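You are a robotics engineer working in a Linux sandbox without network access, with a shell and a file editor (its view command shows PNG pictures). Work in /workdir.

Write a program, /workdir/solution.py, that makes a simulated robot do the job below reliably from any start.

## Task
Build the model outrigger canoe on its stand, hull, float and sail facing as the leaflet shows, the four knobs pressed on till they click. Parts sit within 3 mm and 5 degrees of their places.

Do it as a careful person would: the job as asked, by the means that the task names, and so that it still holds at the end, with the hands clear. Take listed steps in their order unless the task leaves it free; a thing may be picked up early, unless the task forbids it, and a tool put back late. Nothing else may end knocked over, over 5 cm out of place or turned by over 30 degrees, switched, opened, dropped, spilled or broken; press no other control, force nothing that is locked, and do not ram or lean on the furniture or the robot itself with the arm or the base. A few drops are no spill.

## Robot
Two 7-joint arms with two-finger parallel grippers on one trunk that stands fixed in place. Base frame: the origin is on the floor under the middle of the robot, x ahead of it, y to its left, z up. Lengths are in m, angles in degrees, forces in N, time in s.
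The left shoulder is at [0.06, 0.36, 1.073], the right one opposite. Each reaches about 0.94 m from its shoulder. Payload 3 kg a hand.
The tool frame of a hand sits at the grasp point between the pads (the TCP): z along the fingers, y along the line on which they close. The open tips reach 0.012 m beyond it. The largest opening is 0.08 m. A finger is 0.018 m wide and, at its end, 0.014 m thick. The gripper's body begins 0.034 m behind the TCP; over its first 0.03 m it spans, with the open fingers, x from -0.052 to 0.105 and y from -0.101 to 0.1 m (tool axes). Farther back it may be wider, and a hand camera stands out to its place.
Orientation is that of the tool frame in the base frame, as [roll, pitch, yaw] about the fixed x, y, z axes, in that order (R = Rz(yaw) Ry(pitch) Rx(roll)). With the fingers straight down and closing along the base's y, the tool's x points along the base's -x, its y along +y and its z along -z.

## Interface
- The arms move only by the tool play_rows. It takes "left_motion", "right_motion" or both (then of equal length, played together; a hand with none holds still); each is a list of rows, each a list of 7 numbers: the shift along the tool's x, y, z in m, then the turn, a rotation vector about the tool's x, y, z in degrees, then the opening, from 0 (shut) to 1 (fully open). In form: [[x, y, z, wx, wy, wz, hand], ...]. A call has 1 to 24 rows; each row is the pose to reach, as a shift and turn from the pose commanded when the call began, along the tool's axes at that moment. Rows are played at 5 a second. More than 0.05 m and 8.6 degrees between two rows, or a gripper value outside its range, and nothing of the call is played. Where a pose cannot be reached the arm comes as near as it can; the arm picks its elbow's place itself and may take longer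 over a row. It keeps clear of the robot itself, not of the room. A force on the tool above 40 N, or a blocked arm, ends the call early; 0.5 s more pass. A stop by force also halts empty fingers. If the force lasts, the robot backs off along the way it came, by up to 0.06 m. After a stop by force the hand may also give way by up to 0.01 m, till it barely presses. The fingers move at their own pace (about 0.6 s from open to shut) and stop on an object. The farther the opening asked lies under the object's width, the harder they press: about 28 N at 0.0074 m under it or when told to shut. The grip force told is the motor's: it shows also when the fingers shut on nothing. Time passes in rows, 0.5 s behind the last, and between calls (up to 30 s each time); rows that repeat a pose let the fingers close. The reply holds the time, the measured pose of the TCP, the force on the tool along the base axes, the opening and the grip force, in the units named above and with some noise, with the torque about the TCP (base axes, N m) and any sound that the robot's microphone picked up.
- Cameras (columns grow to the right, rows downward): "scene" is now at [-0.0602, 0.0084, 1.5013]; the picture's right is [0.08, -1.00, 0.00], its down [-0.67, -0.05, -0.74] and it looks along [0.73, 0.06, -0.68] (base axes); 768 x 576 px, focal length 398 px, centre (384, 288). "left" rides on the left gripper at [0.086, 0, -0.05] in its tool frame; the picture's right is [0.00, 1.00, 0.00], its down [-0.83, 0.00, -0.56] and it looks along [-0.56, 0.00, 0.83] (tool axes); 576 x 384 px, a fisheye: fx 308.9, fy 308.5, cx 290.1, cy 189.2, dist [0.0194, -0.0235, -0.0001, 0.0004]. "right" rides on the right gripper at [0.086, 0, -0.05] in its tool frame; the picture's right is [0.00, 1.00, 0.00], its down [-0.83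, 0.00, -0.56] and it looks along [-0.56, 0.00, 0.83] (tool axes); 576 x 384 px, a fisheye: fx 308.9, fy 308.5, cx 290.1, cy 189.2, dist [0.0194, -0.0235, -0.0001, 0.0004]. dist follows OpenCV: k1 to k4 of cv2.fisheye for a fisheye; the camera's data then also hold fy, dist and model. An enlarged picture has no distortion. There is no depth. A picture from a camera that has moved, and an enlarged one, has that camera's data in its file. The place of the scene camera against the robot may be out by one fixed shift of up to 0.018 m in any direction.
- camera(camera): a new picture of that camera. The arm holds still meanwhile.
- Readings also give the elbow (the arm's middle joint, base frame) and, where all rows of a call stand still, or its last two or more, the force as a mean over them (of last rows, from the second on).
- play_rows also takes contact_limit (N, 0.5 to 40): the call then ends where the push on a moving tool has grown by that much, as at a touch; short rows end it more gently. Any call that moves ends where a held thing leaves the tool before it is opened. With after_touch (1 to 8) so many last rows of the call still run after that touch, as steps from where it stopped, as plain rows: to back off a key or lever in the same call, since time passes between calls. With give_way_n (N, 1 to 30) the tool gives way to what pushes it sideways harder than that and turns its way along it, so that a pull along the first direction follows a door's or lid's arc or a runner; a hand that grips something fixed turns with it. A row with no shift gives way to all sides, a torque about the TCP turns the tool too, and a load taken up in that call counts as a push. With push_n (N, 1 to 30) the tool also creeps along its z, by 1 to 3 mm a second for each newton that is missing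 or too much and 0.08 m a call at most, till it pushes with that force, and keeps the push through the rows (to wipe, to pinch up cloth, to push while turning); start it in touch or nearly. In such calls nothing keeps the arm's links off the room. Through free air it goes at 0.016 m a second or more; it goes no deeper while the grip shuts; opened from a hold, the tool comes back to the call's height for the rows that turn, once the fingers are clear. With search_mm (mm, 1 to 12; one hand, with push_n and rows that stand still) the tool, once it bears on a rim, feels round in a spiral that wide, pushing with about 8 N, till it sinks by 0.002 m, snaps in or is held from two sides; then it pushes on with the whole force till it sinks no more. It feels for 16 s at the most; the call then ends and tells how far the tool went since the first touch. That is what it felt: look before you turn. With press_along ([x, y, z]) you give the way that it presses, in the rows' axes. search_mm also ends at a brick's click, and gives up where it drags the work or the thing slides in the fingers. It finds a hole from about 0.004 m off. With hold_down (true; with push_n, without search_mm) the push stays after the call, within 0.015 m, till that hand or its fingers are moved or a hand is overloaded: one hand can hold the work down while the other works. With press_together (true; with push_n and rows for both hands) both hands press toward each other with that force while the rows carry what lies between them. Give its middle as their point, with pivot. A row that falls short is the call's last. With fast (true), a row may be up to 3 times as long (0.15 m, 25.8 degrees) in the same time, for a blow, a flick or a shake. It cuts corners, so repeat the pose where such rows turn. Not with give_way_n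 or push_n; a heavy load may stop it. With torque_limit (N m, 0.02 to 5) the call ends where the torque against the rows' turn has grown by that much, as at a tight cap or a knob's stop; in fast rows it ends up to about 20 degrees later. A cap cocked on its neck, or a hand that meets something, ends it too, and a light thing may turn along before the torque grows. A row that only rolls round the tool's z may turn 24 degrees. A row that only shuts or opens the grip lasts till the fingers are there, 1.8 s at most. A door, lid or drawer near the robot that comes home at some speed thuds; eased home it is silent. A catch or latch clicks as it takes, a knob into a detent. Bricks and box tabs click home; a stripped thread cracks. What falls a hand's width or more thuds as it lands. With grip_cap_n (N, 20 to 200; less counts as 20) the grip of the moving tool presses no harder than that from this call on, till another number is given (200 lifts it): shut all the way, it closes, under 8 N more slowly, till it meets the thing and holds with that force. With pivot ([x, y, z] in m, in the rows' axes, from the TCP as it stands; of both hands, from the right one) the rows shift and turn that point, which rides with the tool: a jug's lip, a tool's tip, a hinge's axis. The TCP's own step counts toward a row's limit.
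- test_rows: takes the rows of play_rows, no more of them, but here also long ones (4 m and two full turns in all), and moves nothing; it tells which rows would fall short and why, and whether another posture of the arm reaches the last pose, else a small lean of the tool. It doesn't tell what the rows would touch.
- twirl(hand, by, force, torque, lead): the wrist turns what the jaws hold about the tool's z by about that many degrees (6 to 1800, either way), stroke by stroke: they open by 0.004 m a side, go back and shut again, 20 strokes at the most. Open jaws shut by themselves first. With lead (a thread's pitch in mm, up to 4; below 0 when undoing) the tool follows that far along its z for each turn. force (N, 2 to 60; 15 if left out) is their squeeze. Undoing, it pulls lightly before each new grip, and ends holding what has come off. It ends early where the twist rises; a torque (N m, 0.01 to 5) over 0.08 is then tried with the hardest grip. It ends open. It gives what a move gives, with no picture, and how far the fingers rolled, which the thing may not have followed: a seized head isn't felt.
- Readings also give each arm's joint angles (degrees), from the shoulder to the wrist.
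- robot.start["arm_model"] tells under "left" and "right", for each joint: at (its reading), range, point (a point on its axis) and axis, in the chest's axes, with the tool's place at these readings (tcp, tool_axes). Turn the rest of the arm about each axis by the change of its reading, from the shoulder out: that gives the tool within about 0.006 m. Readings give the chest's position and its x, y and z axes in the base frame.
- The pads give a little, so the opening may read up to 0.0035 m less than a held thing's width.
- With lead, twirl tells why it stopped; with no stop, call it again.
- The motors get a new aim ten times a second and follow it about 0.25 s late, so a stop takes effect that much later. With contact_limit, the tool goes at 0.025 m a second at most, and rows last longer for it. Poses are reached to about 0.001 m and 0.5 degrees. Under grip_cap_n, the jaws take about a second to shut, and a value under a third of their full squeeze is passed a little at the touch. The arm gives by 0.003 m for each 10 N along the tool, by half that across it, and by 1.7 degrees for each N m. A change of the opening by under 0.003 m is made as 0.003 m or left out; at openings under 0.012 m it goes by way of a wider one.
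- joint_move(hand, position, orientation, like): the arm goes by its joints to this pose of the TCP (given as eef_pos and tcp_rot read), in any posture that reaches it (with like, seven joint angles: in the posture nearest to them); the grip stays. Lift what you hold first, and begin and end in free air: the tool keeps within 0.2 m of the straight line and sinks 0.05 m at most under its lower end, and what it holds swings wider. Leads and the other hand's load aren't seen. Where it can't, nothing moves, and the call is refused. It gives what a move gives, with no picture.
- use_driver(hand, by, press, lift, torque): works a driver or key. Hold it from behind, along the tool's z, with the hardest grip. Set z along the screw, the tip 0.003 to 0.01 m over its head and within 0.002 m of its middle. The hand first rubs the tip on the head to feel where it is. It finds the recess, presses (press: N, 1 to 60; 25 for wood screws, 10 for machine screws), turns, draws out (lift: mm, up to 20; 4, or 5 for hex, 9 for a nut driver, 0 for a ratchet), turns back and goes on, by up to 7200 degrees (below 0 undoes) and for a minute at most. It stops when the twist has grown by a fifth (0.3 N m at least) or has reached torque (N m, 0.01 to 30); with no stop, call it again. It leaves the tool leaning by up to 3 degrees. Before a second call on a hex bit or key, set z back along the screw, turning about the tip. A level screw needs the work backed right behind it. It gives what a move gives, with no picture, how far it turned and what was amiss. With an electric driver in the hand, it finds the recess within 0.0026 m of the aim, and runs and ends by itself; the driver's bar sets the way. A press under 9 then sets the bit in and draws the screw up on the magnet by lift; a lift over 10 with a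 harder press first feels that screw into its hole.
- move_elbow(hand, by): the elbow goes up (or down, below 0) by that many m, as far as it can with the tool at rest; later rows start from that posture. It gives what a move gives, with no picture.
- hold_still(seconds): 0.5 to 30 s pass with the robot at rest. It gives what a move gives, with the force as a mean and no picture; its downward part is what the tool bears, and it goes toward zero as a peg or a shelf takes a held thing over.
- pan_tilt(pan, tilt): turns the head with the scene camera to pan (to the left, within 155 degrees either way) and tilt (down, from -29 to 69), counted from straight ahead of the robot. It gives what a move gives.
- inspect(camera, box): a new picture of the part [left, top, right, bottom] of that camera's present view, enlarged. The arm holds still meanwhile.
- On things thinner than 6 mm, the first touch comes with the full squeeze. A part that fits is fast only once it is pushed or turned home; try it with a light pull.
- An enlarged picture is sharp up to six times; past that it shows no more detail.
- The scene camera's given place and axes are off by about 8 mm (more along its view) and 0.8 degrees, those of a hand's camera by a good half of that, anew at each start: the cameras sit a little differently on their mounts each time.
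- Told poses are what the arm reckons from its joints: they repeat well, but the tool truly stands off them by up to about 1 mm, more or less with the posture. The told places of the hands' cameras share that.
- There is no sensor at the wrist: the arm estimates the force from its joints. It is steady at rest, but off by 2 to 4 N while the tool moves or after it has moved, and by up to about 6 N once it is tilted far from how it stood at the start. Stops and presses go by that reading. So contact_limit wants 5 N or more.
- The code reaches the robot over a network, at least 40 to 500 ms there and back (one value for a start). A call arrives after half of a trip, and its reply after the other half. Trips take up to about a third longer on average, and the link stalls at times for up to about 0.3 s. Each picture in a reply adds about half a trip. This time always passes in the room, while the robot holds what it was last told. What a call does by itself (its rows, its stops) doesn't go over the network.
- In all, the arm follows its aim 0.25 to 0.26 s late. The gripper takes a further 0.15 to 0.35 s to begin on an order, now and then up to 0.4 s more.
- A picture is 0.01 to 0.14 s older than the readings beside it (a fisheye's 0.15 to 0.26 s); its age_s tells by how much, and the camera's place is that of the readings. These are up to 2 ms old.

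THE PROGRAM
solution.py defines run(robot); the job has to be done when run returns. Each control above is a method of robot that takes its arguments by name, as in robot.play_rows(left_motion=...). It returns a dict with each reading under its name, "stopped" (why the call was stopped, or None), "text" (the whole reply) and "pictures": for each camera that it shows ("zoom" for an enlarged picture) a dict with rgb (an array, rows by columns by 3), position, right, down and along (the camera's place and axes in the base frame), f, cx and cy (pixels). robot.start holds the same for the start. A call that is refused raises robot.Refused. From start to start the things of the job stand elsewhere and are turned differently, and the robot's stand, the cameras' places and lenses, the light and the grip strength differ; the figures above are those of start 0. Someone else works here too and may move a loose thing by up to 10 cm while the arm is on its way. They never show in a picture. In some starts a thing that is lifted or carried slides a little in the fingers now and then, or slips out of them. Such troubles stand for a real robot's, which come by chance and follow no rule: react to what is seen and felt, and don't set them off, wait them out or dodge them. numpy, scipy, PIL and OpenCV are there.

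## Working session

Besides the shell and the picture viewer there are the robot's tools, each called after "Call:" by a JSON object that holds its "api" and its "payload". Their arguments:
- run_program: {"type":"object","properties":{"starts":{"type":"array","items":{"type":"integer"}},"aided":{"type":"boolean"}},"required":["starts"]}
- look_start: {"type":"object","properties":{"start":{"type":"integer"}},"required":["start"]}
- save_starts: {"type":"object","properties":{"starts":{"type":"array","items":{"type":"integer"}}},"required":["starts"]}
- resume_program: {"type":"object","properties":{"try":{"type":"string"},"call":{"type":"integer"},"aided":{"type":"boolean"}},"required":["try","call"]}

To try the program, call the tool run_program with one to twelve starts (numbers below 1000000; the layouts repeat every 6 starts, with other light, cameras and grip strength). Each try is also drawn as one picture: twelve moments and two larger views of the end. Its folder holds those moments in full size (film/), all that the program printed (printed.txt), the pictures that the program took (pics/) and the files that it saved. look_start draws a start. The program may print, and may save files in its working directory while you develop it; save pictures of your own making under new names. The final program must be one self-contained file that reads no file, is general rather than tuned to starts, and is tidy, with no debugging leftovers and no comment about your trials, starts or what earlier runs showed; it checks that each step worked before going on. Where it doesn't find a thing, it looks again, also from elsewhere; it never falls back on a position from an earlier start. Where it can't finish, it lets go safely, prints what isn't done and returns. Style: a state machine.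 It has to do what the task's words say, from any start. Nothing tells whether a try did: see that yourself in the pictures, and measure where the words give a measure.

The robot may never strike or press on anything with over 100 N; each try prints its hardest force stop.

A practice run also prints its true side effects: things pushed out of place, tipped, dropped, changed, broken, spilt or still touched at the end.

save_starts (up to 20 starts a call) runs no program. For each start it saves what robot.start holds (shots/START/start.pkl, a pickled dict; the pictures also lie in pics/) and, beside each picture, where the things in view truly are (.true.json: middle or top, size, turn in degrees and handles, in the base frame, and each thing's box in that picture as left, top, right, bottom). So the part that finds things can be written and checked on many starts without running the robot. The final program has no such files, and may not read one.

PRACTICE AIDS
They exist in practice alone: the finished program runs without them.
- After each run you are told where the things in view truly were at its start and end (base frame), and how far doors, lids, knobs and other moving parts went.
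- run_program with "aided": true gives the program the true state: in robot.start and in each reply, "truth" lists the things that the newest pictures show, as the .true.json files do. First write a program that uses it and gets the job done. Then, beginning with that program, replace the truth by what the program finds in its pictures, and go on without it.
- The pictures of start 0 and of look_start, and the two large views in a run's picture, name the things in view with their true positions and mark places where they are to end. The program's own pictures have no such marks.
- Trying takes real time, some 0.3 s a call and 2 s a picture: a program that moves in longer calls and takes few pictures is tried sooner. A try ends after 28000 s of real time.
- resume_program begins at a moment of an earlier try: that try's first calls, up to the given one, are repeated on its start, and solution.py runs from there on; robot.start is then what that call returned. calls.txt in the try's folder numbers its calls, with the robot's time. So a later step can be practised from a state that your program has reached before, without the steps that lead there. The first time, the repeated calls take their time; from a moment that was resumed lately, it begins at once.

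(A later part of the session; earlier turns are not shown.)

```bash
cd /workdir; cat src/60_room.py | tail -n +291; cat dev/c87.py; cat dev/lib.py
```

```text
    def __init__(self):
        self.things = []
        self.height, self.front, self.right, self.left = 0.74, None, -np.inf, None

    def all(self, kind):
        return [thing for thing in self.things if thing.kind == kind]

    def the(self, kind):
        if not self.all(kind):
            raise Lost(f'the {kind} is not in sight')
        return self.all(kind)[0]

    def missing(self):
        return [kind for kind, count in KIT.items() if len(self.all(kind)) < count]

    def forget(self, thing):
        """A thing that isn't where it was has to be found anew, unless others are built on it."""
        bases = ['stand'] + [other.step.base for other in self.things if other.step]
        if thing in self.things and thing.kind not in bases:
            self.things.remove(thing)

    def to_do(self):
        return [step for step in STEPS if all(thing.step is not step for thing in self.things)]

    def others(self, *things):
        return [thing for thing in self.things if thing not in things]

    def built(self):
        return [thing for thing in self.things if thing.step or thing.kind == 'stand']

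    def loose(self):
        """The parts that are still to be fitted."""
        return [thing for thing in self.others(*self.built()) if thing.kind in GRIPS]

    def scene(self, *but):
        return [(thing.shape, thing.pose) for thing in self.others(*but)]

    def sail_stands(self):
        """The poses in which the sail can stand: in its holder and, when its turn has come, in the hull."""
        poses = [holder.pose @ flat(0, 0, 7.5 * MM, yaw) for holder in self.all('holder') for yaw in (0, 90, 180, 270)]
        return poses + [step.goal(dict(hull=self.the('hull').pose)) for step in self.to_do()[:1] if step.kind == 'sail']

    def obstacles(self, *but):
        """Points to keep off. A sail that is lost from sight may still stand somewhere, and it is tall."""
        unseen = [] if self.all('sail') else [Thing('sail', pose) for pose in self.sail_stands()]
        return cloud_of(self.others(*but) + unseen)

    def settle(self, thing):
        """A thing that seems to lie about on the table top lies right on it."""
        gap = thing.corners[:, 2].min() - self.height
        if gap < 3.5 * MM:
            thing.pose = raised(thing.pose, -gap)
            if lean_of(thing.pose) < 3 and thing.kind != 'sail':
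                thing.pose, thing.astray = level(thing.pose, self.height), False

    def shift(self, thing, pose):
        """Give a thing a new pose; what is built on it goes along."""
        change = pose @ inverse(thing.pose)
        for other in self.others(thing):
            if other.step and (other.step.base == thing.kind or thing.kind == 'stand'):
                other.pose = change @ other.pose
        thing.pose = pose

    def riders(self):
        """The stand and all that would slide along with it."""
        back = inverse(self.the('stand').pose)
        return self.built() + [thing for thing in self.loose()
                               if np.all(np.abs(carry(back, thing.middle)[:2]) < SHAPES['stand'].high[:2])]

    def slid(self, place, *but):
        """The riders as they would stand with the stand at this place."""
        change = place @ inverse(self.the('stand').pose)
        return [Thing(thing.kind, change @ thing.pose) for thing in self.riders() if thing not in but]

    def can_slide(self, place):
        """Whether the stand gets to this place without running into anything."""
        stand, points = self.the('stand').pose, cKDTree(np.r_[cloud_of(self.others(*self.riders())), [(9, 9, 9)]])
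        gaps = [points.query(cloud_of(self.slid(between(stand, place, share))), distance_upper_bound=0.02)[0].min()
                for share in np.linspace(0, 1, 2 + int(apart(stand, place)[0] / 0.012))]
        return min(gaps) > min(gaps[0] - MM, 7 * MM)

    def is_clear(self, thing, *but):
        """Whether the thing has room where it is."""
        return cKDTree(thing.cloud).query(cloud_of(self.others(*but)), distance_upper_bound=0.03)[0].min() > 0.012

    def overlaps(self, thing):
        """Whether a good share of the thing would be inside another one."""
        points = carry(thing.pose, thing.shape.paint[0][1])
        return any(shape.contains(carry(inverse(pose), points)).mean() > 0.25 for shape, pose in self.scene(thing))

    def plan(self, hands, thing, goals, depth=0.0, around=None, around_goal=None, keep=None):
        """The best way to take a thing to one of the goals (None: just to take it); keep is a plan to prefer."""
        around = self.others(thing) if around is None else around
        here, there = cloud_of(around + [thing]), cloud_of(around if around_goal is None else around_goal)
        grips, options = grips_on(thing), []
        numbers, tools = np.array(list(grips)), np.array([grip[0] for grip in grips.values()])
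        for hand in hands if grips else []:
            picks, can_pick = hand.arm.solve(thing.pose @ tools)
            usable = np.flatnonzero(can_pick)
            kept = {index: bool(keep) and keep.is_like(hand, thing.pose @ grips[index][0], grips[index][1])
                    for index in numbers[usable]}
            for number, goal in enumerate(goals if len(usable) else []):
                places, can_place = hand.arm.solve((thing.pose if goal is None else goal) @ tools[usable])
                ends = np.stack([picks[usable], places])
                strain = (np.abs(ends[..., 6]) / 4 + 2 * (ends[..., 5] < NEAR_FLIP)).sum(0) + (places[:, 3] < 45 * DEG)
                for index, extra in zip(numbers[usable[can_place]], strain[can_place]):
                    options.append((grips[index][2] + extra - 20 * kept[index], hand, index, number))
        best, taking = None, {}
        for cost, hand, index, number in sorted(options, key=lambda option: option[0]):
            if best and cost >= best.cost:
                break
            grip, width, _ = grips[index]
            if (hand, index) not in taking:
                clearance = Clearance(self, hand, width + spare_to_grip(thing.kind), here)
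                taking[hand, index] = clearance.access(thing.pose @ grip, 0.045)
            extras = [taking[hand, index]]
            if extras[0] is not None and goals[number] is not None:
                clearance = Clearance(self, hand, width + spare_to_release(thing.kind), there)
                extras.append(clearance.access(goals[number] @ grip, depth + 0.03))
            if None not in extras and (best is None or cost + sum(extras) < best.cost):
                best = Plan(hand, grip, width, number, cost + sum(extras), thing.pose @ grip)
        return best

    def free_places(self, thing, around, rest=np.eye(4)):
        """Poses for a thing on the bare table, with room to tip upright, in easy reach and near by; the best first."""
        points = cloud_of(around)
        low, tall = (cKDTree(np.r_[points[points[:, 2] > self.height + z, :2], [(9, 9)]]) for z in (-1, 0.045))
        grid = itertools.product(np.arange(self.front + 0.05, 0.8, 0.025),
                                 np.arange(self.right + 0.14, self.left - 0.1, 0.025), range(0, 360, 45))
        poses = np.array([flat(x, y, self.height, yaw) for x, y, yaw in grid])
        marks = np.r_[thing.shape.cloud, carry(rest, thing.shape.cloud)][::1 + len(thing.shape.cloud) // 40]
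        marks = carry_each(poses, marks)[..., :2]
        gap, headroom = (tree.query(marks, distance_upper_bound=cap)[0].min(1).clip(0, cap)
                         for tree, cap in ((low, 0.045), (tall, 0.11)))
        scores = gap + 0.3 * headroom - 0.1 * np.linalg.norm(poses[:, :2, 3] - thing.pose[:2, 3], axis=1)
        scores -= 0.1 * np.abs(poses[:, 0, 3] - 0.66) + 0.005 * np.abs(poses[:, 0, 0] * poses[:, 1, 0])
        scores -= 0.2 * thing.astray * np.maximum(0, self.right + 0.28 - poses[:, 1, 3])
        inside = np.all((marks > (self.front + 0.02, self.right + 0.06)) & (marks < (1, self.left - 0.04)), (1, 2))
        usable = np.flatnonzero((gap > 0.015) & inside)
        return poses[usable[np.argsort(-scores[usable])]] @ rest

    def places_for_load(self, hand, places):
        """Those of the places to which the hand can take its load, one by one; those hard on the wrist come last."""
        if not len(places):
            return
        thing, in_tool = hand.load.thing, hand.load.in_tool
        clearance = Clearance(self, hand, hand.width + spare_to_release(thing.kind), cloud_of(self.others(thing)))
        joints, reached = hand.arm.solve(places @ inverse(in_tool))
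        for place in places[reached][np.argsort(joints[reached, 5] < NEAR_FLIP, kind='stable')][:250]:
            if clearance.approach(raised(place, MM) @ inverse(in_tool), 0.04) is not None:
                yield place

    def lookouts(self, hand, point, radius):
        """Tool poses from which the hand's camera sees a point closely from several sides."""
        clearance, poses = Clearance(self, hand, FULL_OPENING, self.obstacles()), []
        for yaw in np.array([-120, -40, 40, 120]) + hand.arm.bearing(frame(point)) / DEG:
            options = (tool_pose(point, yaw, tilt) @ frame((-0.03, 0, -back - 0.6 * radius))
                       for back in (0.08, 0.13, 0.2) for tilt in (-10, 10, -30, 30))
            poses += itertools.islice((pose for pose in options if clearance.approach(pose, 0.02) == 0), 1)
        return poses

    def way_out(self, hand):
        """The least shift along the table that takes the load from under what hangs over it."""
        cloud, points = hand.load.thing.cloud, cloud_of(self.others(hand.load.thing))
        plan_view, solid = cKDTree(cloud[:, :2]), cKDTree(points)
        clearance = Clearance(self, hand, hand.width, points)
        for length, yaw in [(0, 0), *itertools.product((0.015, 0.03, 0.05, 0.08), range(0, 360, 30))]:
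            shift = turn('z', yaw) @ (length, 0, length and 2 * MM)
            offsets, nearest = plan_view.query((points - shift)[:, :2], distance_upper_bound=4 * MM)
            if np.any(points[offsets < 1, 2] > cloud[nearest[offsets < 1], 2] + 8 * MM):
                continue
            gaps = [solid.query(cloud + share * shift, distance_upper_bound=0.01)[0].min()
                    for share in (0, 0.3, 0.6, 1)]
            if not length or (min(gaps) > min(gaps[0] - MM, 3 * MM)
                              and clearance.is_free([hand.pose, shifted(hand.pose, shift)], -2 * MM)):
                return shift
        return np.zeros(3)

    def way_off(self, hand):
        """The shift by which the hand leaves its load: up, or backwards where a finger lies under it."""
        thing, back = hand.load.thing, -0.035 * hand.pose[:3, 2]
        if abs(hand.pose[2, 1]) > 0.2:
            clearance = Clearance(self, hand, hand.width + spare_to_release(thing.kind), cloud_of(self.others(thing)))
            if clearance.is_free([hand.pose, shifted(hand.pose, back)], -2 * MM):
                return back
        return UP * 0.04

    def cruising_height(self, hand, target):
        """The hand passes over loose parts even where they have been moved; a load stays as low as that allows."""
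        if not hand.load:
            return self.height + 0.14
        thing, ahead = hand.load.thing, (target - hand.pose)[:2, 3]
        tops = [other.corners[:, 2].max() for other in self.loose()
                if other.kind != 'sail' and (other.middle - thing.middle)[:2] @ ahead > 0]
        return max(tops, default=self.height) + 0.012 + hand.pose[2, 3] - thing.corners[:, 2].min()

    def toll(self, way, load):
        """The length of a way; for a load, what runs over the canoe's narrow gaps or the table's edge counts more."""
        point = carry(load.in_tool, load.thing.shape.middle) if load else np.zeros(3)
        corners = np.array([carry(pose, point) for pose in way])
        lengths = np.linalg.norm(np.diff(corners, axis=0), axis=1)
        if load is None or load.thing.kind == 'hull':
            return lengths.sum()
        points = np.linspace(corners[:-1], corners[1:], 30)
        along, across, _ = carry(inverse(self.the('stand').pose), points).T
        risk = np.select([(np.abs(along) < 0.13) & (across < 0.06), points.T[0] < self.front + 0.05,
                          (np.abs(along) < 0.15) & (across < 0.09)], [10, 10, 3])
        return lengths @ (1 + risk.mean(1))

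    def detour(self, clearance, start, end):
        """Waypoints that lower the toll on the way across; or none."""
        grid = itertools.product(clearance.arm.line(start, end)[::-2], np.arange(self.front + 0.05, 0.82, 0.02),
                                 (start[2, 3], end[2, 3]))
        vias = np.array([frame((x, pose[1, 3], z), pose[:3, :3]) for pose, x, z in grid])
        ways = [way for via in vias[clearance.arm.solve(vias)[1]]
                for way in ([via], [shifted(start, (via - start)[:3, 3] * (1, 0, 1)), via])]
        direct, *tolls = (self.toll([start, *way, end], clearance.load) for way in [[]] + ways)
        ways = [ways[index] for index in np.argsort(tolls)[:50] if tolls[index] < direct - 0.1]
        return next((way for way in ways if clearance.is_free([start, *way, end], 0.012)), [])

    def route(self, hand, target):
        """Waypoints to the target: up, across where there is room, and down; None if there is no such way."""
        load, height = hand.load, self.cruising_height(hand, target)
        clearance = Clearance(self, hand, max(hand.width, hand.opening), self.obstacles(load and load.thing), load)

        def cost(way):
            low, across = sum(max(0, height - pose[2, 3]) for pose in way[1:3]), self.toll(way[1:3], None)
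            return self.toll([hand.pose] + way[:2], load) + across * (1 + 15 * low) + self.toll(way[2:], load)

        pairs = itertools.product(clearance.exits(hand.pose), clearance.exits(target))
        ways = sorted((out + back[::-1] + [target] for out, back in pairs), key=cost)
        ways = ways[:60] + ways[60::7]
        way = next((way for margin in (0.015, 0.008) for way in ways if clearance.is_free(way[1:3], margin)), None)
        for option in [ways[0], way] if way and load else []:
            vias = self.detour(clearance, *option[1:3])
            if vias:
                return option[:2] + vias + option[2:]
        return way


exec(open('/workdir/dev/lib.py').read())
J=job_from('/workdir/runs/058_start81/s0632_pick.pkl'); print(J.step.name)
S=load('/workdir/runs/063_start87/start.pkl'); L,R=J.hands['left'],J.hands['right']
L.readings.update({k:v for k,v in S.items() if k.startswith(('left','right'))})
room=J.room; room.shift(room.the('stand'),flat(.610,.065,.74,-89)); J.work_place=room.the('stand').pose
sail=room.the('sail'); sail.pose=flat(.52,.107,.953,137)@frame(-SHAPES['sail'].middle); print(sail.pose[:3,3])
L.load=Load(sail,inverse(L.pose)@sail.pose,0.0105,True); L.opening=0; print((inverse(L.load.in_tool)*1000).round()[:3,3])
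def setpose(h,p):
    h.readings[h.side+'_eef_pos']=p[:3,3]; h.readings[h.side+'_tcp_rot']=Rotation.from_matrix(p[:3,:3]).as_euler('xyz',degrees=True)
    if h.load: h.load.thing.pose=p@h.load.in_tool
stop=R.pose; setpose(L,raised(L.pose,-0.04)); setpose(R,tool_pose(REST['right'])); J.thing=sail; J.hand=L
if __name__=='__main__':
    plan=J.plan_step(sail,J.step); R.opening=plan.width+0.02
    show=lambda p:f'{(p[:3,3]*1e3).round()} yaw {heading(p)/DEG:.0f} tilt {np.degrees(np.arccos(-p[2,2])):.0f}'
    print('plan',plan.hand.side,show(plan.tool),plan.cost); way=room.route(R,raised(plan.tool,0.045))
    for w in way: print('  ',show(w),(R.arm.solve(w[None])[0][0]/DEG).round())
    print('stop',show(stop))
    lb=L.arm.balls(L.joints[None])[0]; print(lb.round(3))
    for p in R.arm.line(R.pose,way[1],0.04)+R.arm.line(way[1],way[2],0.04)+R.arm.line(way[2],way[3],.04):
        j=R.arm.solve(p[None])[0]; rb=R.arm.balls(j)[0]; print(show(p),'ball gap %.3f'%(np.linalg.norm(rb[:,None]-lb,axis=2).min()-2*BALL),(j[0]/DEG).round())
import pickle, glob, os, sys, time
from PIL import Image
def _load(*names):
    for n in names:
        exec(compile(open(n).read(),n,'exec'),globals())
def load(f): return pickle.load(open(f,'rb'))
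_load(*sorted(glob.glob('/workdir/src/*.py')))
np.set_printoptions(precision=3,suppress=True,linewidth=200,floatmode="maxprec")
def draw(view,scene,k=1,im=None,col=(0,255,0)):
    if im is None: im=cv2.resize(view.rgb,None,fx=k,fy=k,interpolation=cv2.INTER_CUBIC)
    for pr in scene:
        o=Outline(view,pr[0],pr[1],[q for q in scene if q is not pr],spacing=4)
        for u,v in (o.pixels+0.5)*k-0.5: cv2.circle(im,(int(round(u*16)),int(round(v*16))),10,col,-1,cv2.LINE_AA,4)
    return im
def grid(ims,cols,f='/workdir/pics/m.png'):
    w=max(i.shape[1] for i in ims); h=max(i.shape[0] for i in ims)
    W=np.zeros((h*((len(ims)+cols-1)//cols),w*cols,3),np.uint8)
    for k,i in enumerate(ims): W[(k//cols)*h:(k//cols)*h+i.shape[0],(k%cols)*w:(k%cols)*w+i.shape[1]]=i
    Image.fromarray(W).save(f)
def told_pose(picture):
    axes = np.column_stack([picture['right'], picture['down'], picture['along']])
    return frame(picture['position'], Rotation.from_matrix(axes).as_matrix())
def tcp_of(p):
    h='left' if p['name'][0]=='l' else 'right'; r=p['read']
    return frame(r[h+'_eef_pos'],Rotation.from_euler('xyz',r[h+'_tcp_rot'],degrees=True).as_matrix()), r[h+'_grip_width']
NOM=frame((0.086,0,-0.0507),Rotation.from_matrix(np.c_[[0,1,0],[-.8273,0,-.5618],[-.5618,0,.8273]]).as_matrix())
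def mmdeg(d): return d*[1e3,1e3,1e3,1/DEG,1/DEG,1/DEG]
import json
KIND={'canoe stand':'stand','canoe hull':'hull','outrigger float':'float','canoe sail':'sail','deck cover':'cover','canoe seat':'seat','cross boom':'boom','boom knob':'knob','mast holder':'holder','leaflet':'leaflet'}
def truth(s):
    out={}
    for f in glob.glob(f'/workdir/shots/{s}/pics/*.true.json'):
        for t in json.load(open(f))['things']:
            k=KIND.get(t['name'])
            if k and t['centre'][0]<1.12: out[(k,tuple(t['centre']))]=t
    res=[]
    for (k,c),t in out.items():
        m=SHAPES[k].middle*[1,1,0]
        p=flat(c[0],c[1],0.74,t['yaw'])@frame(-m)
        if k=='sail':
            h=[u for (kk,_),u in out.items() if kk=='holder']; p=flat(*h[0]['centre'][:2],0.7475,t['yaw']) if h else raised(p,0.0075)
        res.append((k,p))
    return res
def cover_shape_(w):
    cov=Shape(); s=w*500
    for e in(-1,1):
        cov.box((-12,12),sorted((e*(s-2),e*(s+17))),(-9,12),'x'); cov.prism([(-13,e*(s+5)),(13,e*(s+5)),(13,e*(s+30)),(-13,e*(s+30))],-36,-6,'x')
    cov.box((-25,25),(-101,101),(-100,-32),'x'); return cov.finish()
def view_of(run,n):
    d=load(glob.glob(f'/workdir/runs/{run}*')[0]+f'/v{n:03d}.pkl')
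    v=View(dict(rgb=cv2.imdecode(d['png'],1),f=d['f'],cx=d['cx'],cy=d['cy']),d['pose'],[(gripper_cover(d['width']),d['tcp'])]); v.d=d; v.fits=[]
    if d.get('balance'): v.balance=d['balance']
    elif n in(5,6): v.balance=table_tint(v)
    elif n>6:
        key=(run,d['side'])
        if key not in _BAL: _BAL[key]=view_of(run,5 if d['side']=='left' else 6).balance
        v.balance=_BAL[key]
    return v
_BAL={}
def table_tint(v): return v.tint_at(np.array([(x,y,0.74) for x in np.arange(.56,.95,.01) for y in np.arange(-.5,.65,.01)]))
class _R:
    class Refused(Exception): pass
def job_from(path):
    snap=load(glob.glob(path)[0]); r=_R(); r.start=dict(snap['start'],pictures=snap['lens'],**snap['readings'])
    src=open('/workdir/dev/hooks.py').read(); i=src.index('def _restore'); j=src.index('_RESUME=None'); exec(src[i:j],globals())
    job=Job(r); _restore(job,snap); return job
```

```bash
cd /workdir; ls runs | tail -30; sed -n 790,810p runs/062_start87/calls.txt | cut -c1-400; cat dev/hooks.py; cat dev/sim.py
```

```text
057_start74
057_start75
057_start76
057_start77
057_start78
057_start79
057_start80
057_start81
057_start82
057_start83
058_start74
058_start77
058_start79
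058_start81
059_start81
060_start81
061_start81
062_start84
062_start85
062_start86
062_start87
062_start88
062_start89
062_start90
062_start91
062_start92
062_start93
062_start94
062_start95
063_start87
790 1391.8 s play_rows
791 1393.5 s play_rows
792 1394.9 s play_rows
793 1396.3 s play_rows
794 1397.7 s hold_still
795 1398.0 s inspect
796 1401.0 s play_rows
797 1402.4 s joint_move
798 1404.4 s play_rows
799 1405.4 s play_rows
800 1406.4 s play_rows
801 1408.2 s play_rows
802 1412.8 s play_rows
803 1415.6 s play_rows
804 1416.8 s play_rows
805 1418.8 s joint_move
806 1420.1 s joint_move
807 1423.2 s play_rows
808 1424.5 s hold_still
809 1424.8 s inspect
810 1428.6 s play_rows
# ======== development hooks (not part of the final program) ========
import pickle, time, traceback
from PIL import Image
np.set_printoptions(precision=2,suppress=True,linewidth=170)
_LOG=open('log.txt','w',buffering=1); _N=dict(call=0,view=0,job=None,last=None)
def _log(*a): print(*a,file=_LOG)
def _mm(d): return (d*[1e3,1e3,1e3,1/DEG,1/DEG,1/DEG]).round(2)
_say=say
def say(*w):
    _log('SAY',*[x for x in w if '\n' not in str(x)])
    if not str(w[0]).startswith((' ','time')) and '\n' not in str(w[0]): _say(*w)
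_call=Hand.call
def _c(self,name,**kw):
    _N['call']+=1
    try: r=_call(self,name,**kw)
    except Dropped:
        _log(f"c{_N['call']} DROP",self.side,(self.pose[:3,3]*1e3).round(1),self.readings['text'].split('\n')[-1][:80]); raise
    if name not in('inspect','hold_still'):
        m=kw.get(self.side+'_motion'); t=r['text']; extra=[l for l in t.split('\n') if not l.startswith(('left_','right_','time_s','chest','head pan','left j','right j'))]
        _log(f"c{_N['call']} {r['time_s']} {name} {self.side[0]}",len(m) if m else '',{k:v for k,v in kw.items() if 'motion' not in k and name!='joint_move'} or '',(self.pose[:3,3]*1e3).round(1),'yaw %.0f'%(heading(self.pose)/DEG),'F',self.force,'w %.1f g %.0f'%(self.width*1e3,r[self.side+'_grip_force']),'j3 %.0f j7 %.0f ey %.2f'%(*(self.joints[[2,6]]/DEG),r[self.side+'_elbow'][1]),' | '.join(extra))
    return r
Hand.call=_c
def _flush():
    v=_N['last']
    if v is None: return
    _N['last']=None; im=v.rgb.copy()
    for kind,pose,scene,_ in v.fits:
        for u,w in Outline(v,SHAPES[kind],pose,scene,4).pixels: cv2.circle(im,(int(u*16),int(w*16)),8,(0,255,0),-1,cv2.LINE_AA,4)
    Image.fromarray(im).save('v%03d.jpg'%v.n,quality=88)
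    pickle.dump(dict(png=cv2.imencode('.png',v.rgb)[1],f=v.f,cx=v.centre[0]+.5,cy=v.centre[1]+.5,pose=v.pose,balance=v.balance,tcp=v.tcp,width=v.width,side=v.side,things=v.things,fits=[(k,p,e) for k,p,s,e in v.fits],call=v.call),open('v%03d.pkl'%v.n,'wb'))
_look=Hand.look
def _l(self,*a,**k):
    _flush(); v=_look(self,*a,**k); _N['view']+=1; v.n=_N['view']; v.fits=[]; v.tcp=self.pose; v.width=self.width; v.side=self.side; v.call=_N['call']; _N['last']=v
    v.things=[(t.kind,t.pose,t.step and t.step.name) for t in _N['job'].room.things]; _log(f"c{_N['call']} view {v.n} {self.side} f={v.f:.0f}"); return v
Hand.look=_l
_sight=sight
def sight(view,thing,spread,scene):
    f=_sight(view,thing,spread,scene); view.fits.append((thing.kind,f.pose,scene,(thing.pose,spread)))
    if _N['job'].state_name not in('survey','review'): _log(f'   fit {thing.kind} q {f.quality:.2f} p {f.proof:.2f} c {f.colour:.2f} n {f.points:.0f} d',_mm(difference(f.pose,thing.pose)),'at',(f.pose[:3,3]*1e3).round(1),'%.1f'%yaw_of(f.pose),(f.pose[:2,2]/DEG).round(1))
    return f

_rec=recognise
def recognise(room,views,kind,g):
    t=_rec(room,views,kind,g)
    _log('   RECOGNISE',kind,[v.n for v in views],t and ((t.middle*1e3).round(1),'lean %.0f'%lean_of(t.pose),t.astray))
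    if t:
        for v in views:
            v.fits.append((kind,t.pose,room.scene(),None)); _N['last']=v; _flush()
    return t
def _wrap(name):
    fn=getattr(Job,name)
    def w(self):
        self.state_name=name; _log(f"== {name} {self.step.name if self.step else ''} (call {_N['call']}, {time.process_time():.0f}s cpu)")
        pickle.dump(_snapshot(self),open(f"s{_N['call']:04d}_{name}.pkl",'wb'))
        r=fn(self)
        if name in('enter','align'): _log('   MISS',self.step.kind,name,r.__name__,'probe',self.attempt,(turn('z',-heading(self.hand.pose)/DEG)@self.miss()*1e3).round(2))
        if name in('survey','review'):
            for t in self.room.things: _log('   ',t.kind,(t.middle*1e3).round(),round(yaw_of(t.pose)),round(lean_of(t.pose)),t.step and t.step.name,'ASTRAY'*t.astray)
            _log('    table',self.room.height,self.room.front,self.room.right,self.room.left)
        return r
    w.__name__=name; setattr(Job,name,w)
import inspect as _insp
_src=[n for n,f in vars(Job).items() if callable(f)]
for _n in _src[_src.index('calibrate'):]:
    if _n!='set_aside': _wrap(_n)
def _snapshot(job):
    def enc(x):
        if isinstance(x,Hand): return ('H',x.side)
        if isinstance(x,Step): return ('S',STEPS.index(x))
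        if isinstance(x,Thing): return ('T',job.room.things.index(x)) if x in job.room.things else ('X',{k:enc(v) for k,v in vars(x).items()})
        if isinstance(x,Plan): return ('P',{k:enc(v) for k,v in vars(x).items()})
        if isinstance(x,Load): return ('L',{k:enc(v) for k,v in vars(x).items()})
        return ('V',x)
    return dict(things=[{k:enc(v) for k,v in vars(t).items()} for t in job.room.things],room={k:v for k,v in vars(job.room).items() if k!='things'},
        job={k:enc(v) for k,v in vars(job).items() if k not in('hands','room') and not callable(v)},hands={s:dict(trust=enc(h.trust),mount=enc(h.mount),balance=enc(h.balance),opening=enc(h.opening),load=enc(h.load)) for s,h in job.hands.items()},
        start={k:v for k,v in _N['start'].items() if k in('arm_model','chest position','chest axes')},lens={s:{k:(v if k!='rgb' else np.zeros(v.shape[:2]+(0,))) for k,v in h.lens.items()} for s,h in job.hands.items()},call=_N['call'],
        readings={k:v for k,v in job.hands['left'].readings.items() if k.startswith(('left','right'))})
def _restore(job,snap):
    def dec(e):
        if e is None: return None
        t,x=e
        return job.hands[x] if t=='H' else STEPS[x] if t=='S' else job.room.things[x] if t=='T' else Plan(**{k:dec(v) for k,v in x.items()}) if t=='P' else Load(**{k:dec(v) for k,v in x.items()}) if t=='L' else Thing(**{k:dec(v) for k,v in x.items()}) if t=='X' else x
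    vars(job.room).update(snap['room']); job.room.things=[Thing(**{k:dec(v) for k,v in t.items()}) for t in snap['things']]
    for k,v in snap['job'].items(): setattr(job,k,dec(v))
    for s,d in snap['hands'].items():
        for k,v in d.items(): setattr(job.hands[s],k,dec(v))
_RESUME=None
def run(robot):
    snap=None
    if _RESUME:
        import base64; snap=pickle.loads(base64.b64decode(_RESUME))
        robot.start.update(snap['start']); robot.start['pictures']=snap['lens']; _N['call']=snap['call']
    _N['start']=robot.start; job=_N['job']=Job(robot); job.state_name=''
    if snap:
        _restore(job,snap); job.calibrate=getattr(job,job.state_name)
    try: job.run()
    except Exception: _log(traceback.format_exc()); raise
    finally: _flush()
"""sim.py first last [v] [drop=kind]: planning-only runs on real (0-5) and jittered (>=100) layouts; >=1000 with a moved thing"""
exec(open('/workdir/dev/lib.py').read())
snap=load('/workdir/runs/023_start0/s0214_pick.pkl')
RANGES=dict(stand=[(812,88,-90,22,18,13)],hull=[(648,57,-90,32,32,11)],holder=[(808,-250,180,35,40,30)],float=[(865,272,0,90,10,6)],
 cover=[(850,350,180,85,15,35),(810,455,0,90,18,40)],seat=[(660,335,-90,65,45,35),(740,385,-90,90,60,40)],boom=[(815,-92,0,60,28,12),(820,-155,0,45,18,10)],
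 knob=[(640,-200,0,65,60,180),(660,-220,0,65,70,180),(690,-140,0,80,85,180),(730,-220,0,80,80,180)])
def layout(s):
    if s<100 or s>=1000:
        L=[Thing(k,p) for k,p in truth(1002+s%6)]
        sail=[t for t in L if t.kind=='sail'][0]
        if not any(t.kind=='holder' for t in L):
            sail.pose=flat(0.861-0.059*.99,-0.255+0.009,0.7475,171); L.append(Thing('holder',raised(sail.pose,-0.0075)))
        if not any(t.kind=='leaflet' for t in L): L.append(Thing('leaflet',flat(1.045,0.025,0.74,-90)))
        return L
    r=np.random.default_rng(s)
    L=[Thing('leaflet',flat(1.045,0.025,0.74,-90))]
    for k,rs in RANGES.items():
        for x,y,a,dx,dy,da in rs:
            for n in range(300):
                u=r.uniform(-1,1,3); p=flat((x+u[0]*dx)*MM,(y+u[1]*dy)*MM,0.74,a+u[2]*da)@frame(-SHAPES[k].middle*[1,1,0])
                new=[Thing(k,p)]+([Thing('sail',raised(p,0.0075))] if k=='holder' else [])
                if cKDTree(cloud_of([t for t in L if t.kind!='sail'])[:,:2]).query(new[0].cloud[:,:2])[0].min()>(0.018 if k not in('stand',) else 0.002): break
            else: return layout(100+(s*7+1)%900)
            L+=new
    return L
def com(shape):
    v=np.array([ConvexHull(b[0]).volume for b in shape.blocks]); return v@np.array([b[0].mean(0) for b in shape.blocks])/v.sum()
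def settle(shape,R):
    c=com(shape); E=shape.extremes-c; r=np.random.default_rng(0); h=lambda Rs:-(Rs[:,2]@E.T).min(1)
    for size in [0.03]*120+[0.01]*30+[0.002]*30:
        Rs=Rotation.from_rotvec(r.normal(size=(60,3))*[size,size,0]).as_matrix()@R; Rs[0]=R; R=Rs[h(Rs).argmin()]
    return R
def fall(t,R,spread):
    """rest the thing on the table or the stand's plate near its xy"""
    R=settle(t.shape,R); others=J.room.others(t) if t in J.room.things else J.room.things; stand=J.room.the('stand')
    tree=cKDTree(cloud_of([o for o in J.world if o is not t and o.kind!='stand'])); m=t.middle.copy(); st=cKDTree(stand.cloud)
    for n in range(3000):
        p=frame(rotation=R); p[:3,3]=m-R@t.shape.middle+np.r_[RNG.normal(size=2)*(spread+n*1e-4),0]
        loc=carry(inverse(stand.pose),carry(p,com(t.shape))); on=np.all(np.abs(loc[:2])<[0.125,0.075])
        p[2,3]+=0.74+0.016*on-carry(p,t.shape.extremes)[:,2].min(); c=Thing(t.kind,p).cloud
        if c[:,0].min()>0.53 and tree.query(c)[0].min()>0.002 and (on or st.query(c)[0].min()>0.002): break
    t.pose=p
    if t.kind=='boom' and p[2,2]<0: t.pose=p@frame(2*t.shape.middle,turn('x',180))
    t.astray=bool(lean_of(t.pose)>3 or on or t.kind=='sail')
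    if not t.astray: t.pose=flat(*t.pose[:2,3],0.74,yaw_of(t.pose))
    J.trace.append(f'<{t.kind} lean {lean_of(t.pose):.0f}{" ON" if on else ""} {(t.middle[:2]*1e3).round()}>')
class Robot:
    class Refused(Exception): pass
    def __init__(s): s.start=dict(snap['start'],pictures=snap['lens'],**snap['readings'])
def setpose(h,p):
    h.readings[h.side+'_eef_pos']=p[:3,3]; h.readings[h.side+'_tcp_rot']=Rotation.from_matrix(p[:3,:3]).as_euler('xyz',degrees=True)
    if h.load: h.load.thing.pose=p@h.load.in_tool
def play(self,poses,**o):
    if not self.arm.solve(np.array(poses))[1].all(): J.notes.append('IK!'+J.state+' '+str(J.step and J.step.name)+' '+str((np.array(poses)[~self.arm.solve(np.array(poses))[1]][-1,:3,3]*1e3).round()))
    if self.load and J.drop_in is not None and J.state in('bring','put_down','hold_aside') and self.load.thing.kind==J.drop:
        J.drop_in-=len(poses)
        if J.drop_in<=0:
            setpose(self,poses[J.drop_in-1]); J.drop_in=None; self.readings[self.side+'_grip_width']=0; t=self.load.thing
            R=Rotation.random(random_state=RNG).as_matrix() if t.shape.radius<0.07 else t.pose[:3,:3]@turn('x',RNG.choice([-90,90]))
            fall(t,R,0.015); raise Dropped(t.kind+' dropped')
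    setpose(self,poses[-1]); w=self.opening
    if w==0 and getattr(J,'closing',None) and len(poses)==2 and np.allclose(*poses): w=J.closing-0.001; J.closing=None
    elif w==0 and self.load: w=self.load.width
    self.readings[self.side+'_grip_width']=w; self.readings[self.side+'_joint angles']=np.zeros(7)
    return dict(stopped=None,text='snap')
Hand.play=play; Hand.look=lambda *a,**k:type('V',(),dict(tint_at=lambda s,p:0))(); Hand.calibrate=lambda s:setattr(s,'trust',1)
def find(s,v,t,sp):
    if t.kind==J.move and s.state=='pick':
        J.move=None
        for n in range(300):
            a=RNG.uniform(0,6.28); d=RNG.uniform(0.03,0.1); p=shifted(t.pose,(d*np.cos(a),d*np.sin(a),0)); c=Thing(t.kind,p).cloud
            pts=cloud_of([o for o in J.world if o is not t]); pts=pts[pts[:,2]<c[:,2].max()+0.003]
            if c[:,0].min()>0.54 and cKDTree(pts[:,:2]).query(c[:,:2])[0].min()>0.008:
                t.pose=p; s.room.forget(t); J.trace.append(f'<moved {t.kind} {(t.middle[:2]*1e3).round()}>'); raise Lost('moved')
    return t.pose
Skills.see=find; Skills.find_load=Job.look_at_joint=lambda *a,**k:None
_ci=Skills.close_in
def ci(s,t,p):
    s.closing=p.width; w=t.pose@p.grip; s.trace.append(f'[{p.hand.side[0]} {np.degrees(np.arcsin(w[2,0])):.0f}/{np.degrees(np.arcsin(w[2,1])):.0f}]'); return _ci(s,t,p)
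Skills.close_in=ci
_sd=Skills.set_down
def sd(s,hand,places):
    t=hand.load.thing; _sd(s,hand,places)
    if t.astray or lean_of(t.pose)>1:
        s.trace.append(f'(let go lean {lean_of(t.pose):.0f} fall {t.corners[:,2].min()*1e3-740:.0f})'); fall(t,t.pose[:3,:3],0.001)
Skills.set_down=sd
def measure_table(room,views): room.front,room.right,room.left=0.525,-0.535,0.69
def take_stock(room,views,kinds): room.things+=[t for t in J.world if t not in room.things and t.kind in kinds and not t.astray]
def confirm(*a): pass
def leads(room,views,kind): return [t.middle for t in J.world if t not in room.things and t.kind==kind]
def recognise(room,views,kind,g=()):
    if len(views)<3: J.notes.append(f'{len(views)} views')
    return next(t for t in J.world if t not in room.things and t.kind==kind)
def say(*w): J.notes.append(' '.join(map(str,w)))
_src=[n for n,f in vars(Job).items() if callable(f)]
def _wrap(n):
    f=getattr(Job,n)
    def w(s):
        s.state=n
        if n in('pick','pick_aside','slide_stand','recover','hold_up'): s.trace.append(n.replace('pick','p')+':'+(s.thing.kind if s.thing and n[0]=='p' else ''))
        if n=='recover': s.patience-=8
        return f(s)
    setattr(Job,n,w)
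for n in _src[_src.index('calibrate'):]:
    if n!='set_aside': _wrap(n)
def plot(L,f='/workdir/pics/m.png'):
    im=np.full((500,1100,3),255,np.uint8)
    for t in L:
        for p in t.cloud: cv2.circle(im,(int((0.55-p[1])*1000),int((1.0-p[0])*1000)),1,(int(min(255,(p[2]-.74)*2500)),100,0 if not t.step else 255),-1)
    Image.fromarray(im).save(f)
if __name__=='__main__':
  opt=dict(a.split('=') for a in sys.argv[3:] if '=' in a); V='v' in sys.argv
  for s in range(int(sys.argv[1]),int(sys.argv[2])+1):
    RNG=np.random.default_rng(s); J=Job(Robot()); J.world=layout(s); J.notes=[]; J.trace=['']; t0=time.time()
    pick=lambda k:(opt[k].split(',')[s%len(opt[k].split(','))] if k in opt else None)
    J.drop,J.move=pick('drop'),pick('move'); J.drop_in=int(RNG.integers(1,30*KIT[J.drop])) if J.drop else None
    for side,h in J.hands.items(): setpose(h,tool_pose(REST[side]))
    J.run(); ok=any(n.startswith('The canoe is built') for n in J.notes)
    tr=J.trace if V else [t for i,t in enumerate(J.trace) if t.startswith(('p_a','slide','hold','<','(')) or J.trace[i-1].startswith('p_a')]
    print(s,'OK' if ok else 'FAIL',round(time.time()-t0),[n[:70] for n in dict.fromkeys(J.notes) if n!='The canoe is built.' and 'dropped' not in n and 'moved' not in n],' '.join(tr),flush=True)
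    if not ok and V: plot(J.world)
```

```bash
cd /workdir; cat > solution.py <<'E'
def run(robot):
    print(robot.start['text'])
E
grep -h -i "other arm\|would meet\|fell short\|falls short" runs/*/log.txt | sed 's/.*ey [-0-9.]* //' | cut -c1-260 | sort | uniq -c | sort -rn | head -20
```

```text
     15 SAY Trouble: the left arm was stopped: it fell short
      4 left hand out of reach, approached as far as the arm can: row 1 (row 1: the arm would meet the other arm; short by 0.008 m and 0.0 degrees)
      3 SAY Trouble: the right arm was stopped: it fell short
      2 SAY Trouble: the left arm was stopped: stopped in row 8 (right hand): the force on the tool passed its limit at 40 N (the readings are from after the stop) (hand on the other arm); the commanded pose is now the measured one
      1 stops so far: 7, the hardest at 58 N | stopped in row 8 (right hand): the force on the tool passed its limit at 40 N (the readings are from after the stop) (hand on the other arm); the commanded pose is now the measured one
      1 stops so far: 6, the hardest at 58 N | stopped in row 8 (right hand): the force on the tool passed its limit at 40 N (the readings are from after the stop) (hand on the other arm); the commanded pose is now the measured one
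      1 stops so far: 5, the hardest at 58 N | stopped in row 8 (right hand): the force on the tool passed its limit at 58 N (the readings are from after the stop) (hand on the other arm); the commanded pose is now the measured one
      1 stops so far: 4, the hardest at 57 N | stopped in row 8 (right hand): the force on the tool passed its limit at 56 N (the readings are from after the stop) (hand on the other arm); the commanded pose is now the measured one
      1 stops so far: 3, the hardest at 57 N | stopped in row 8 (right hand): the force on the tool passed its limit at 54 N (the readings are from after the stop) (hand on the other arm); the commanded pose is now the measured one
      1 stops so far: 2, the hardest at 57 N | stopped in row 8 (right hand): the force on the tool passed its limit at 43 N (the readings are from after the stop) (hand on the other arm); the commanded pose is now the measured one
      1 stops so far: 1, the hardest at 57 N | stopped in row 8 (left hand): the force on the tool passed its limit at 57 N (the readings are from after the stop) (hand on the other arm); the commanded pose is now the measured one
      1 right hand out of reach, approached as far as the arm can: row 3 (row 3: the arm would meet the other arm; short by 0.006 m and 7.0 degrees)
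      1 right hand out of reach, approached as far as the arm can: row 2 (row 2: the arm would meet the other arm; short by 0.006 m and 7.0 degrees)
      1 left hand out of reach, approached as far as the arm can: row 6 (row 6: the arm would meet the other arm; short by 0.005 m and 3.0 degrees)
      1 left hand out of reach, approached as far as the arm can: row 14 (row 14: the arm would meet the other arm; short by 0.021 m and 0.0 degrees)
      1 left hand out of reach, approached as far as the arm can: row 1 (row 1: the arm would meet the other arm; short by 0.008 m and 4.0 degrees)
      1 left hand out of reach, approached as far as the arm can: row 1 (row 1: the arm would meet the other arm; short by 0.007 m and 0.0 degrees)
      1 left hand out of reach, approached as far as the arm can: row 1 (row 1: the arm would meet the other arm; short by 0.005 m and 3.0 degrees)
      1 hardest press of base, trunk or arm so far: 32 N | stops so far: 9, the hardest at 48 N | stopped in row 3 (left hand): the force on the tool passed its limit at 48 N (the readings are from after the stop) (hand on the other arm); the commanded pose is now the
      1 hardest press of base, trunk or arm so far: 32 N | stops so far: 10, the hardest at 49 N | stopped in row 4 (right hand): the force on the tool passed its limit at 49 N (the readings are from after the stop) (hand on the other arm); the commanded pose is now t
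```

Call:
{"api": "resume_program", "payload": {"try": "062_start87", "call": 801}}

```text
start 87: the program ran to its end; ended at 1408 s after 0 calls; force stops 0; side effects: cn sail is still touched; picture: runs/064_start87/film.png
truly, at the start (base frame, m): canoe stand middle [0.808, 0.098, 0.751], turned -98.0 degrees; canoe hull middle [0.662, 0.077, 0.772], turned -91.0 degrees; outrigger float middle [0.843, 0.269, 0.772], turned -2.0 degrees; canoe sail middle [0.89, -0.255, 0.859], turned 152.0 degrees; deck cover middle [0.823, 0.354, 0.763], turned -171.0 degrees; canoe seat middle [0.615, 0.337, 0.749], turned -80.0 degrees; cross boom middle [0.871, -0.083, 0.745], turned 0.0 degrees; deck cover middle [0.722, 0.469, 0.763], turned 18.0 degrees; canoe seat middle [0.825, 0.443, 0.749], turned -130.0 degrees; cross boom middle [0.795, -0.152, 0.745], turned 1.0 degrees; boom knob middle [0.579, -0.171, 0.747], turned -155.0 degrees; boom knob middle [0.742, -0.294, 0.747], turned -170.0 degrees; boom knob middle [0.722, -0.078, 0.747], turned -142.0 degrees; boom knob middle [0.675, -0.149, 0.747], turned 158.0 degrees; mast holder middle [0.836, -0.227, 0.756], turned 152.0 degrees
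truly, at the end (base frame, m): canoe stand middle [0.61, 0.065, 0.751], turned -89.0 degrees; canoe hull middle [0.655, 0.066, 0.789], turned -89.0 degrees; outrigger float middle [0.56, 0.063, 0.789], turned -89.0 degrees; canoe sail middle [0.52, 0.107, 0.953], turned 137.0 degrees; deck cover middle [0.653, 0.214, 0.826], turned 91.0 degrees; canoe seat middle [0.653, 0.151, 0.802], turned 91.0 degrees; cross boom middle [0.607, 0.122, 0.808], turned 2.0 degrees; deck cover middle [0.659, -0.081, 0.826], turned -88.0 degrees; canoe seat middle [0.657, -0.019, 0.802], turned 90.0 degrees; cross boom middle [0.608, 0.007, 0.808], turned 1.0 degrees; boom knob middle [0.654, 0.124, 0.821], turned 180.0 degrees; boom knob middle [0.657, 0.008, 0.821], turned -148.0 degrees; boom knob middle [0.559, 0.121, 0.821], turned 129.0 degrees; boom knob middle [0.561, 0.005, 0.821], turned -126.0 degrees
time_s: 1408.2
left_eef_pos: [0.4867, 0.158, 0.8818]
left_tcp_rot: [179.8, 67.4, 50.3]
left_ft_force: [3.0, 2.0, 1.0]
left_torque: [-0.38, 0.46, 0.06]
left_grip_width: 0.0105
left_grip_force: 30.0
left_joint angles: [5.6, 28.5, 0.4, 118.7, 50.3, 87.2, -153.1]
left_elbow: [0.2819, 0.3368, 1.3111]
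right_eef_pos: [0.475, 0.1099, 1.0556]
right_tcp_rot: [180.0, 0.2, 143.3]
right_ft_force: [0.1, -1.2, 1.5]
right_torque: [0.13, -0.14, -0.04]
right_grip_width: 0.032
right_grip_force: 0.1
right_joint angles: [37.7, 14.6, 12.0, 102.0, -3.5, 63.7, 87.6]
right_elbow: [0.1739, -0.2501, 1.3592]
left joints allow a turn about the tool's z of: [60.0, -270.0]
chest position: [-0.0, -0.0, 1.073]
chest axes: [[1.0, 0.0, 0.0], [0.0, 1.0, 0.0], [0.0, 0.0, 1.0]]
head pan, tilt: [7.0, 43.2]
```

```bash
cd /workdir; cat solution.py | head; cp dev/final_062.py /tmp/keep.py
```

```text
def run(robot):
    print(robot.start['text'])
```

Call:
{"api": "resume_program", "payload": {"try": "062_start87", "call": 799}}

```text
start 87: the program ran to its end; ended at 1406 s after 0 calls; force stops 0; side effects: cn sail is still touched; picture: runs/065_start87/film.png
truly, at the start (base frame, m): canoe stand middle [0.808, 0.098, 0.751], turned -98.0 degrees; canoe hull middle [0.662, 0.077, 0.772], turned -91.0 degrees; outrigger float middle [0.843, 0.269, 0.772], turned -2.0 degrees; canoe sail middle [0.89, -0.255, 0.859], turned 152.0 degrees; deck cover middle [0.823, 0.354, 0.763], turned -171.0 degrees; canoe seat middle [0.615, 0.337, 0.749], turned -80.0 degrees; cross boom middle [0.871, -0.083, 0.745], turned 0.0 degrees; deck cover middle [0.722, 0.469, 0.763], turned 18.0 degrees; canoe seat middle [0.825, 0.443, 0.749], turned -130.0 degrees; cross boom middle [0.795, -0.152, 0.745], turned 1.0 degrees; boom knob middle [0.579, -0.171, 0.747], turned -155.0 degrees; boom knob middle [0.742, -0.294, 0.747], turned -170.0 degrees; boom knob middle [0.722, -0.078, 0.747], turned -142.0 degrees; boom knob middle [0.675, -0.149, 0.747], turned 158.0 degrees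; mast holder middle [0.836, -0.227, 0.756], turned 152.0 degrees
truly, at the end (base frame, m): canoe stand middle [0.61, 0.065, 0.751], turned -89.0 degrees; canoe hull middle [0.655, 0.066, 0.789], turned -89.0 degrees; outrigger float middle [0.56, 0.063, 0.789], turned -89.0 degrees; canoe sail middle [0.52, 0.107, 0.913], turned 137.0 degrees; deck cover middle [0.653, 0.214, 0.826], turned 91.0 degrees; canoe seat middle [0.653, 0.151, 0.802], turned 91.0 degrees; cross boom middle [0.607, 0.122, 0.808], turned 2.0 degrees; deck cover middle [0.659, -0.081, 0.826], turned -88.0 degrees; canoe seat middle [0.657, -0.019, 0.802], turned 90.0 degrees; cross boom middle [0.608, 0.007, 0.808], turned 1.0 degrees; boom knob middle [0.654, 0.124, 0.821], turned 180.0 degrees; boom knob middle [0.657, 0.008, 0.821], turned -148.0 degrees; boom knob middle [0.559, 0.121, 0.821], turned 129.0 degrees; boom knob middle [0.561, 0.005, 0.821], turned -126.0 degrees
time_s: 1405.4
left_eef_pos: [0.4862, 0.1572, 0.8413]
left_tcp_rot: [179.7, 67.4, 50.2]
left_ft_force: [4.5, 2.5, -0.2]
left_torque: [-0.29, 0.4, -0.15]
left_grip_width: 0.0105
left_grip_force: 30.0
left_joint angles: [6.2, 33.7, 0.2, 117.1, 50.8, 84.8, -155.8]
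left_elbow: [0.3029, 0.3328, 1.2901]
right_eef_pos: [0.478, 0.1361, 1.0565]
right_tcp_rot: [180.0, 0.1, 141.5]
right_ft_force: [0.9, 0.6, 1.4]
right_torque: [0.01, -0.02, 0.02]
right_grip_width: 0.032
right_grip_force: 0.1
right_joint angles: [39.3, 18.5, 12.1, 96.3, -4.3, 65.6, 91.1]
right_elbow: [0.1859, -0.2351, 1.3472]
right hand out of reach, approached as far as the arm can: row 1 (row 1: the arm would meet the other arm; short by 0.014 m and 1.0 degrees)
right joints allow a turn about the tool's z of: [30.0, 0.0]
chest position: [-0.0, 0.0001, 1.073]
chest axes: [[1.0, 0.0, 0.0], [0.0, 1.0, -0.0001], [0.0, 0.0001, 1.0]]
head pan, tilt: [7.0, 43.2]
```

```bash
cd /workdir; cp dev/final_062.py solution.py; export OMP_NUM_THREADS=1 OPENBLAS_NUM_THREADS=1; grep -l "== hold_up" runs/*/log.txt | while read f; do echo $f $(grep -c "== hold_up" $f) $(grep -c "other arm" $f) $(tail -1 $f | cut -c1-80); done; grep -l "sail left" runs/*/printed.txt; python3 dev/c87.py | tail -25
```

```text
runs/040_start1/log.txt 1 2 SAY Not done: sail
runs/040_start3/log.txt 7 0 SAY Not done: sail
runs/041_start3/log.txt 1 1 SAY The canoe is built.
runs/044_start37/log.txt 1 1 SAY The canoe is built.
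runs/056_start67/log.txt 1 0 SAY The canoe is built.
runs/032_start18/printed.txt
runs/040_start1/printed.txt
runs/040_start3/printed.txt
runs/041_start3/printed.txt
runs/044_start37/printed.txt
runs/062_start87/printed.txt
runs/062_start90/printed.txt
[[0.282 0.337 1.312]
 [0.337 0.331 1.256]
 [0.392 0.325 1.201]
 [0.447 0.319 1.145]
 [0.503 0.313 1.09 ]
 [0.592 0.265 1.059]
 [0.558 0.307 1.034]
 [0.523 0.349 1.009]
 [0.58  0.271 0.944]
 [0.621 0.321 0.971]]
[ 420. -360. 1050.] yaw -0 tilt 0 ball gap 0.494 [  0. -32.   0. 153.  -0.  59.   0.]
[ 424. -321. 1051.] yaw -3 tilt 0 ball gap 0.466 [  6. -31.   0. 152.  -0.  59.   9.]
[ 429. -282. 1051.] yaw -7 tilt 0 ball gap 0.437 [ 12. -29.   0. 151.  -0.  58.  19.]
[ 433. -243. 1052.] yaw -10 tilt 0 ball gap 0.407 [ 17. -26.   0. 148.  -0.  58.  27.]
[ 438. -204. 1053.] yaw -13 tilt 0 ball gap 0.377 [ 22. -23.   0. 145.  -0.  57.  36.]
[ 442. -165. 1053.] yaw -17 tilt 0 ball gap 0.344 [ 27. -19.   0. 142.  -0.  57.  44.]
[ 446. -126. 1054.] yaw -20 tilt 0 ball gap 0.309 [ 31. -15.   0. 138.  -0.  57.  51.]
[ 451.  -87. 1054.] yaw -23 tilt 0 ball gap 0.274 [ 35. -11.   0. 134.  -0.  57.  58.]
[ 455.  -48. 1055.] yaw -26 tilt 0 ball gap 0.238 [ 38.  -6.   0. 129.  -0.  58.  65.]
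[ 459.   -9. 1056.] yaw -30 tilt 0 ball gap 0.200 [ 41.  -2.   0. 123.  -0.  59.  71.]
[ 464.   30. 1056.] yaw -33 tilt 0 ball gap 0.162 [ 44.   3.   0. 117.  -0.  60.  77.]
[ 468.   69. 1057.] yaw -36 tilt 0 ball gap 0.125 [ 46.   8.   0. 110.  -0.  62.  83.]
[ 473.  108. 1058.] yaw -40 tilt 0 ball gap 0.088 [ 49.  14.   0. 102.  -0.  64.  88.]
[ 477.  147. 1058.] yaw -43 tilt 0 ball gap 0.053 [51. 20.  0. 94. -0. 66. 94.]
[ 477.  147. 1058.] yaw -43 tilt 0 ball gap 0.053 [51. 20.  0. 94. -0. 66. 94.]
```

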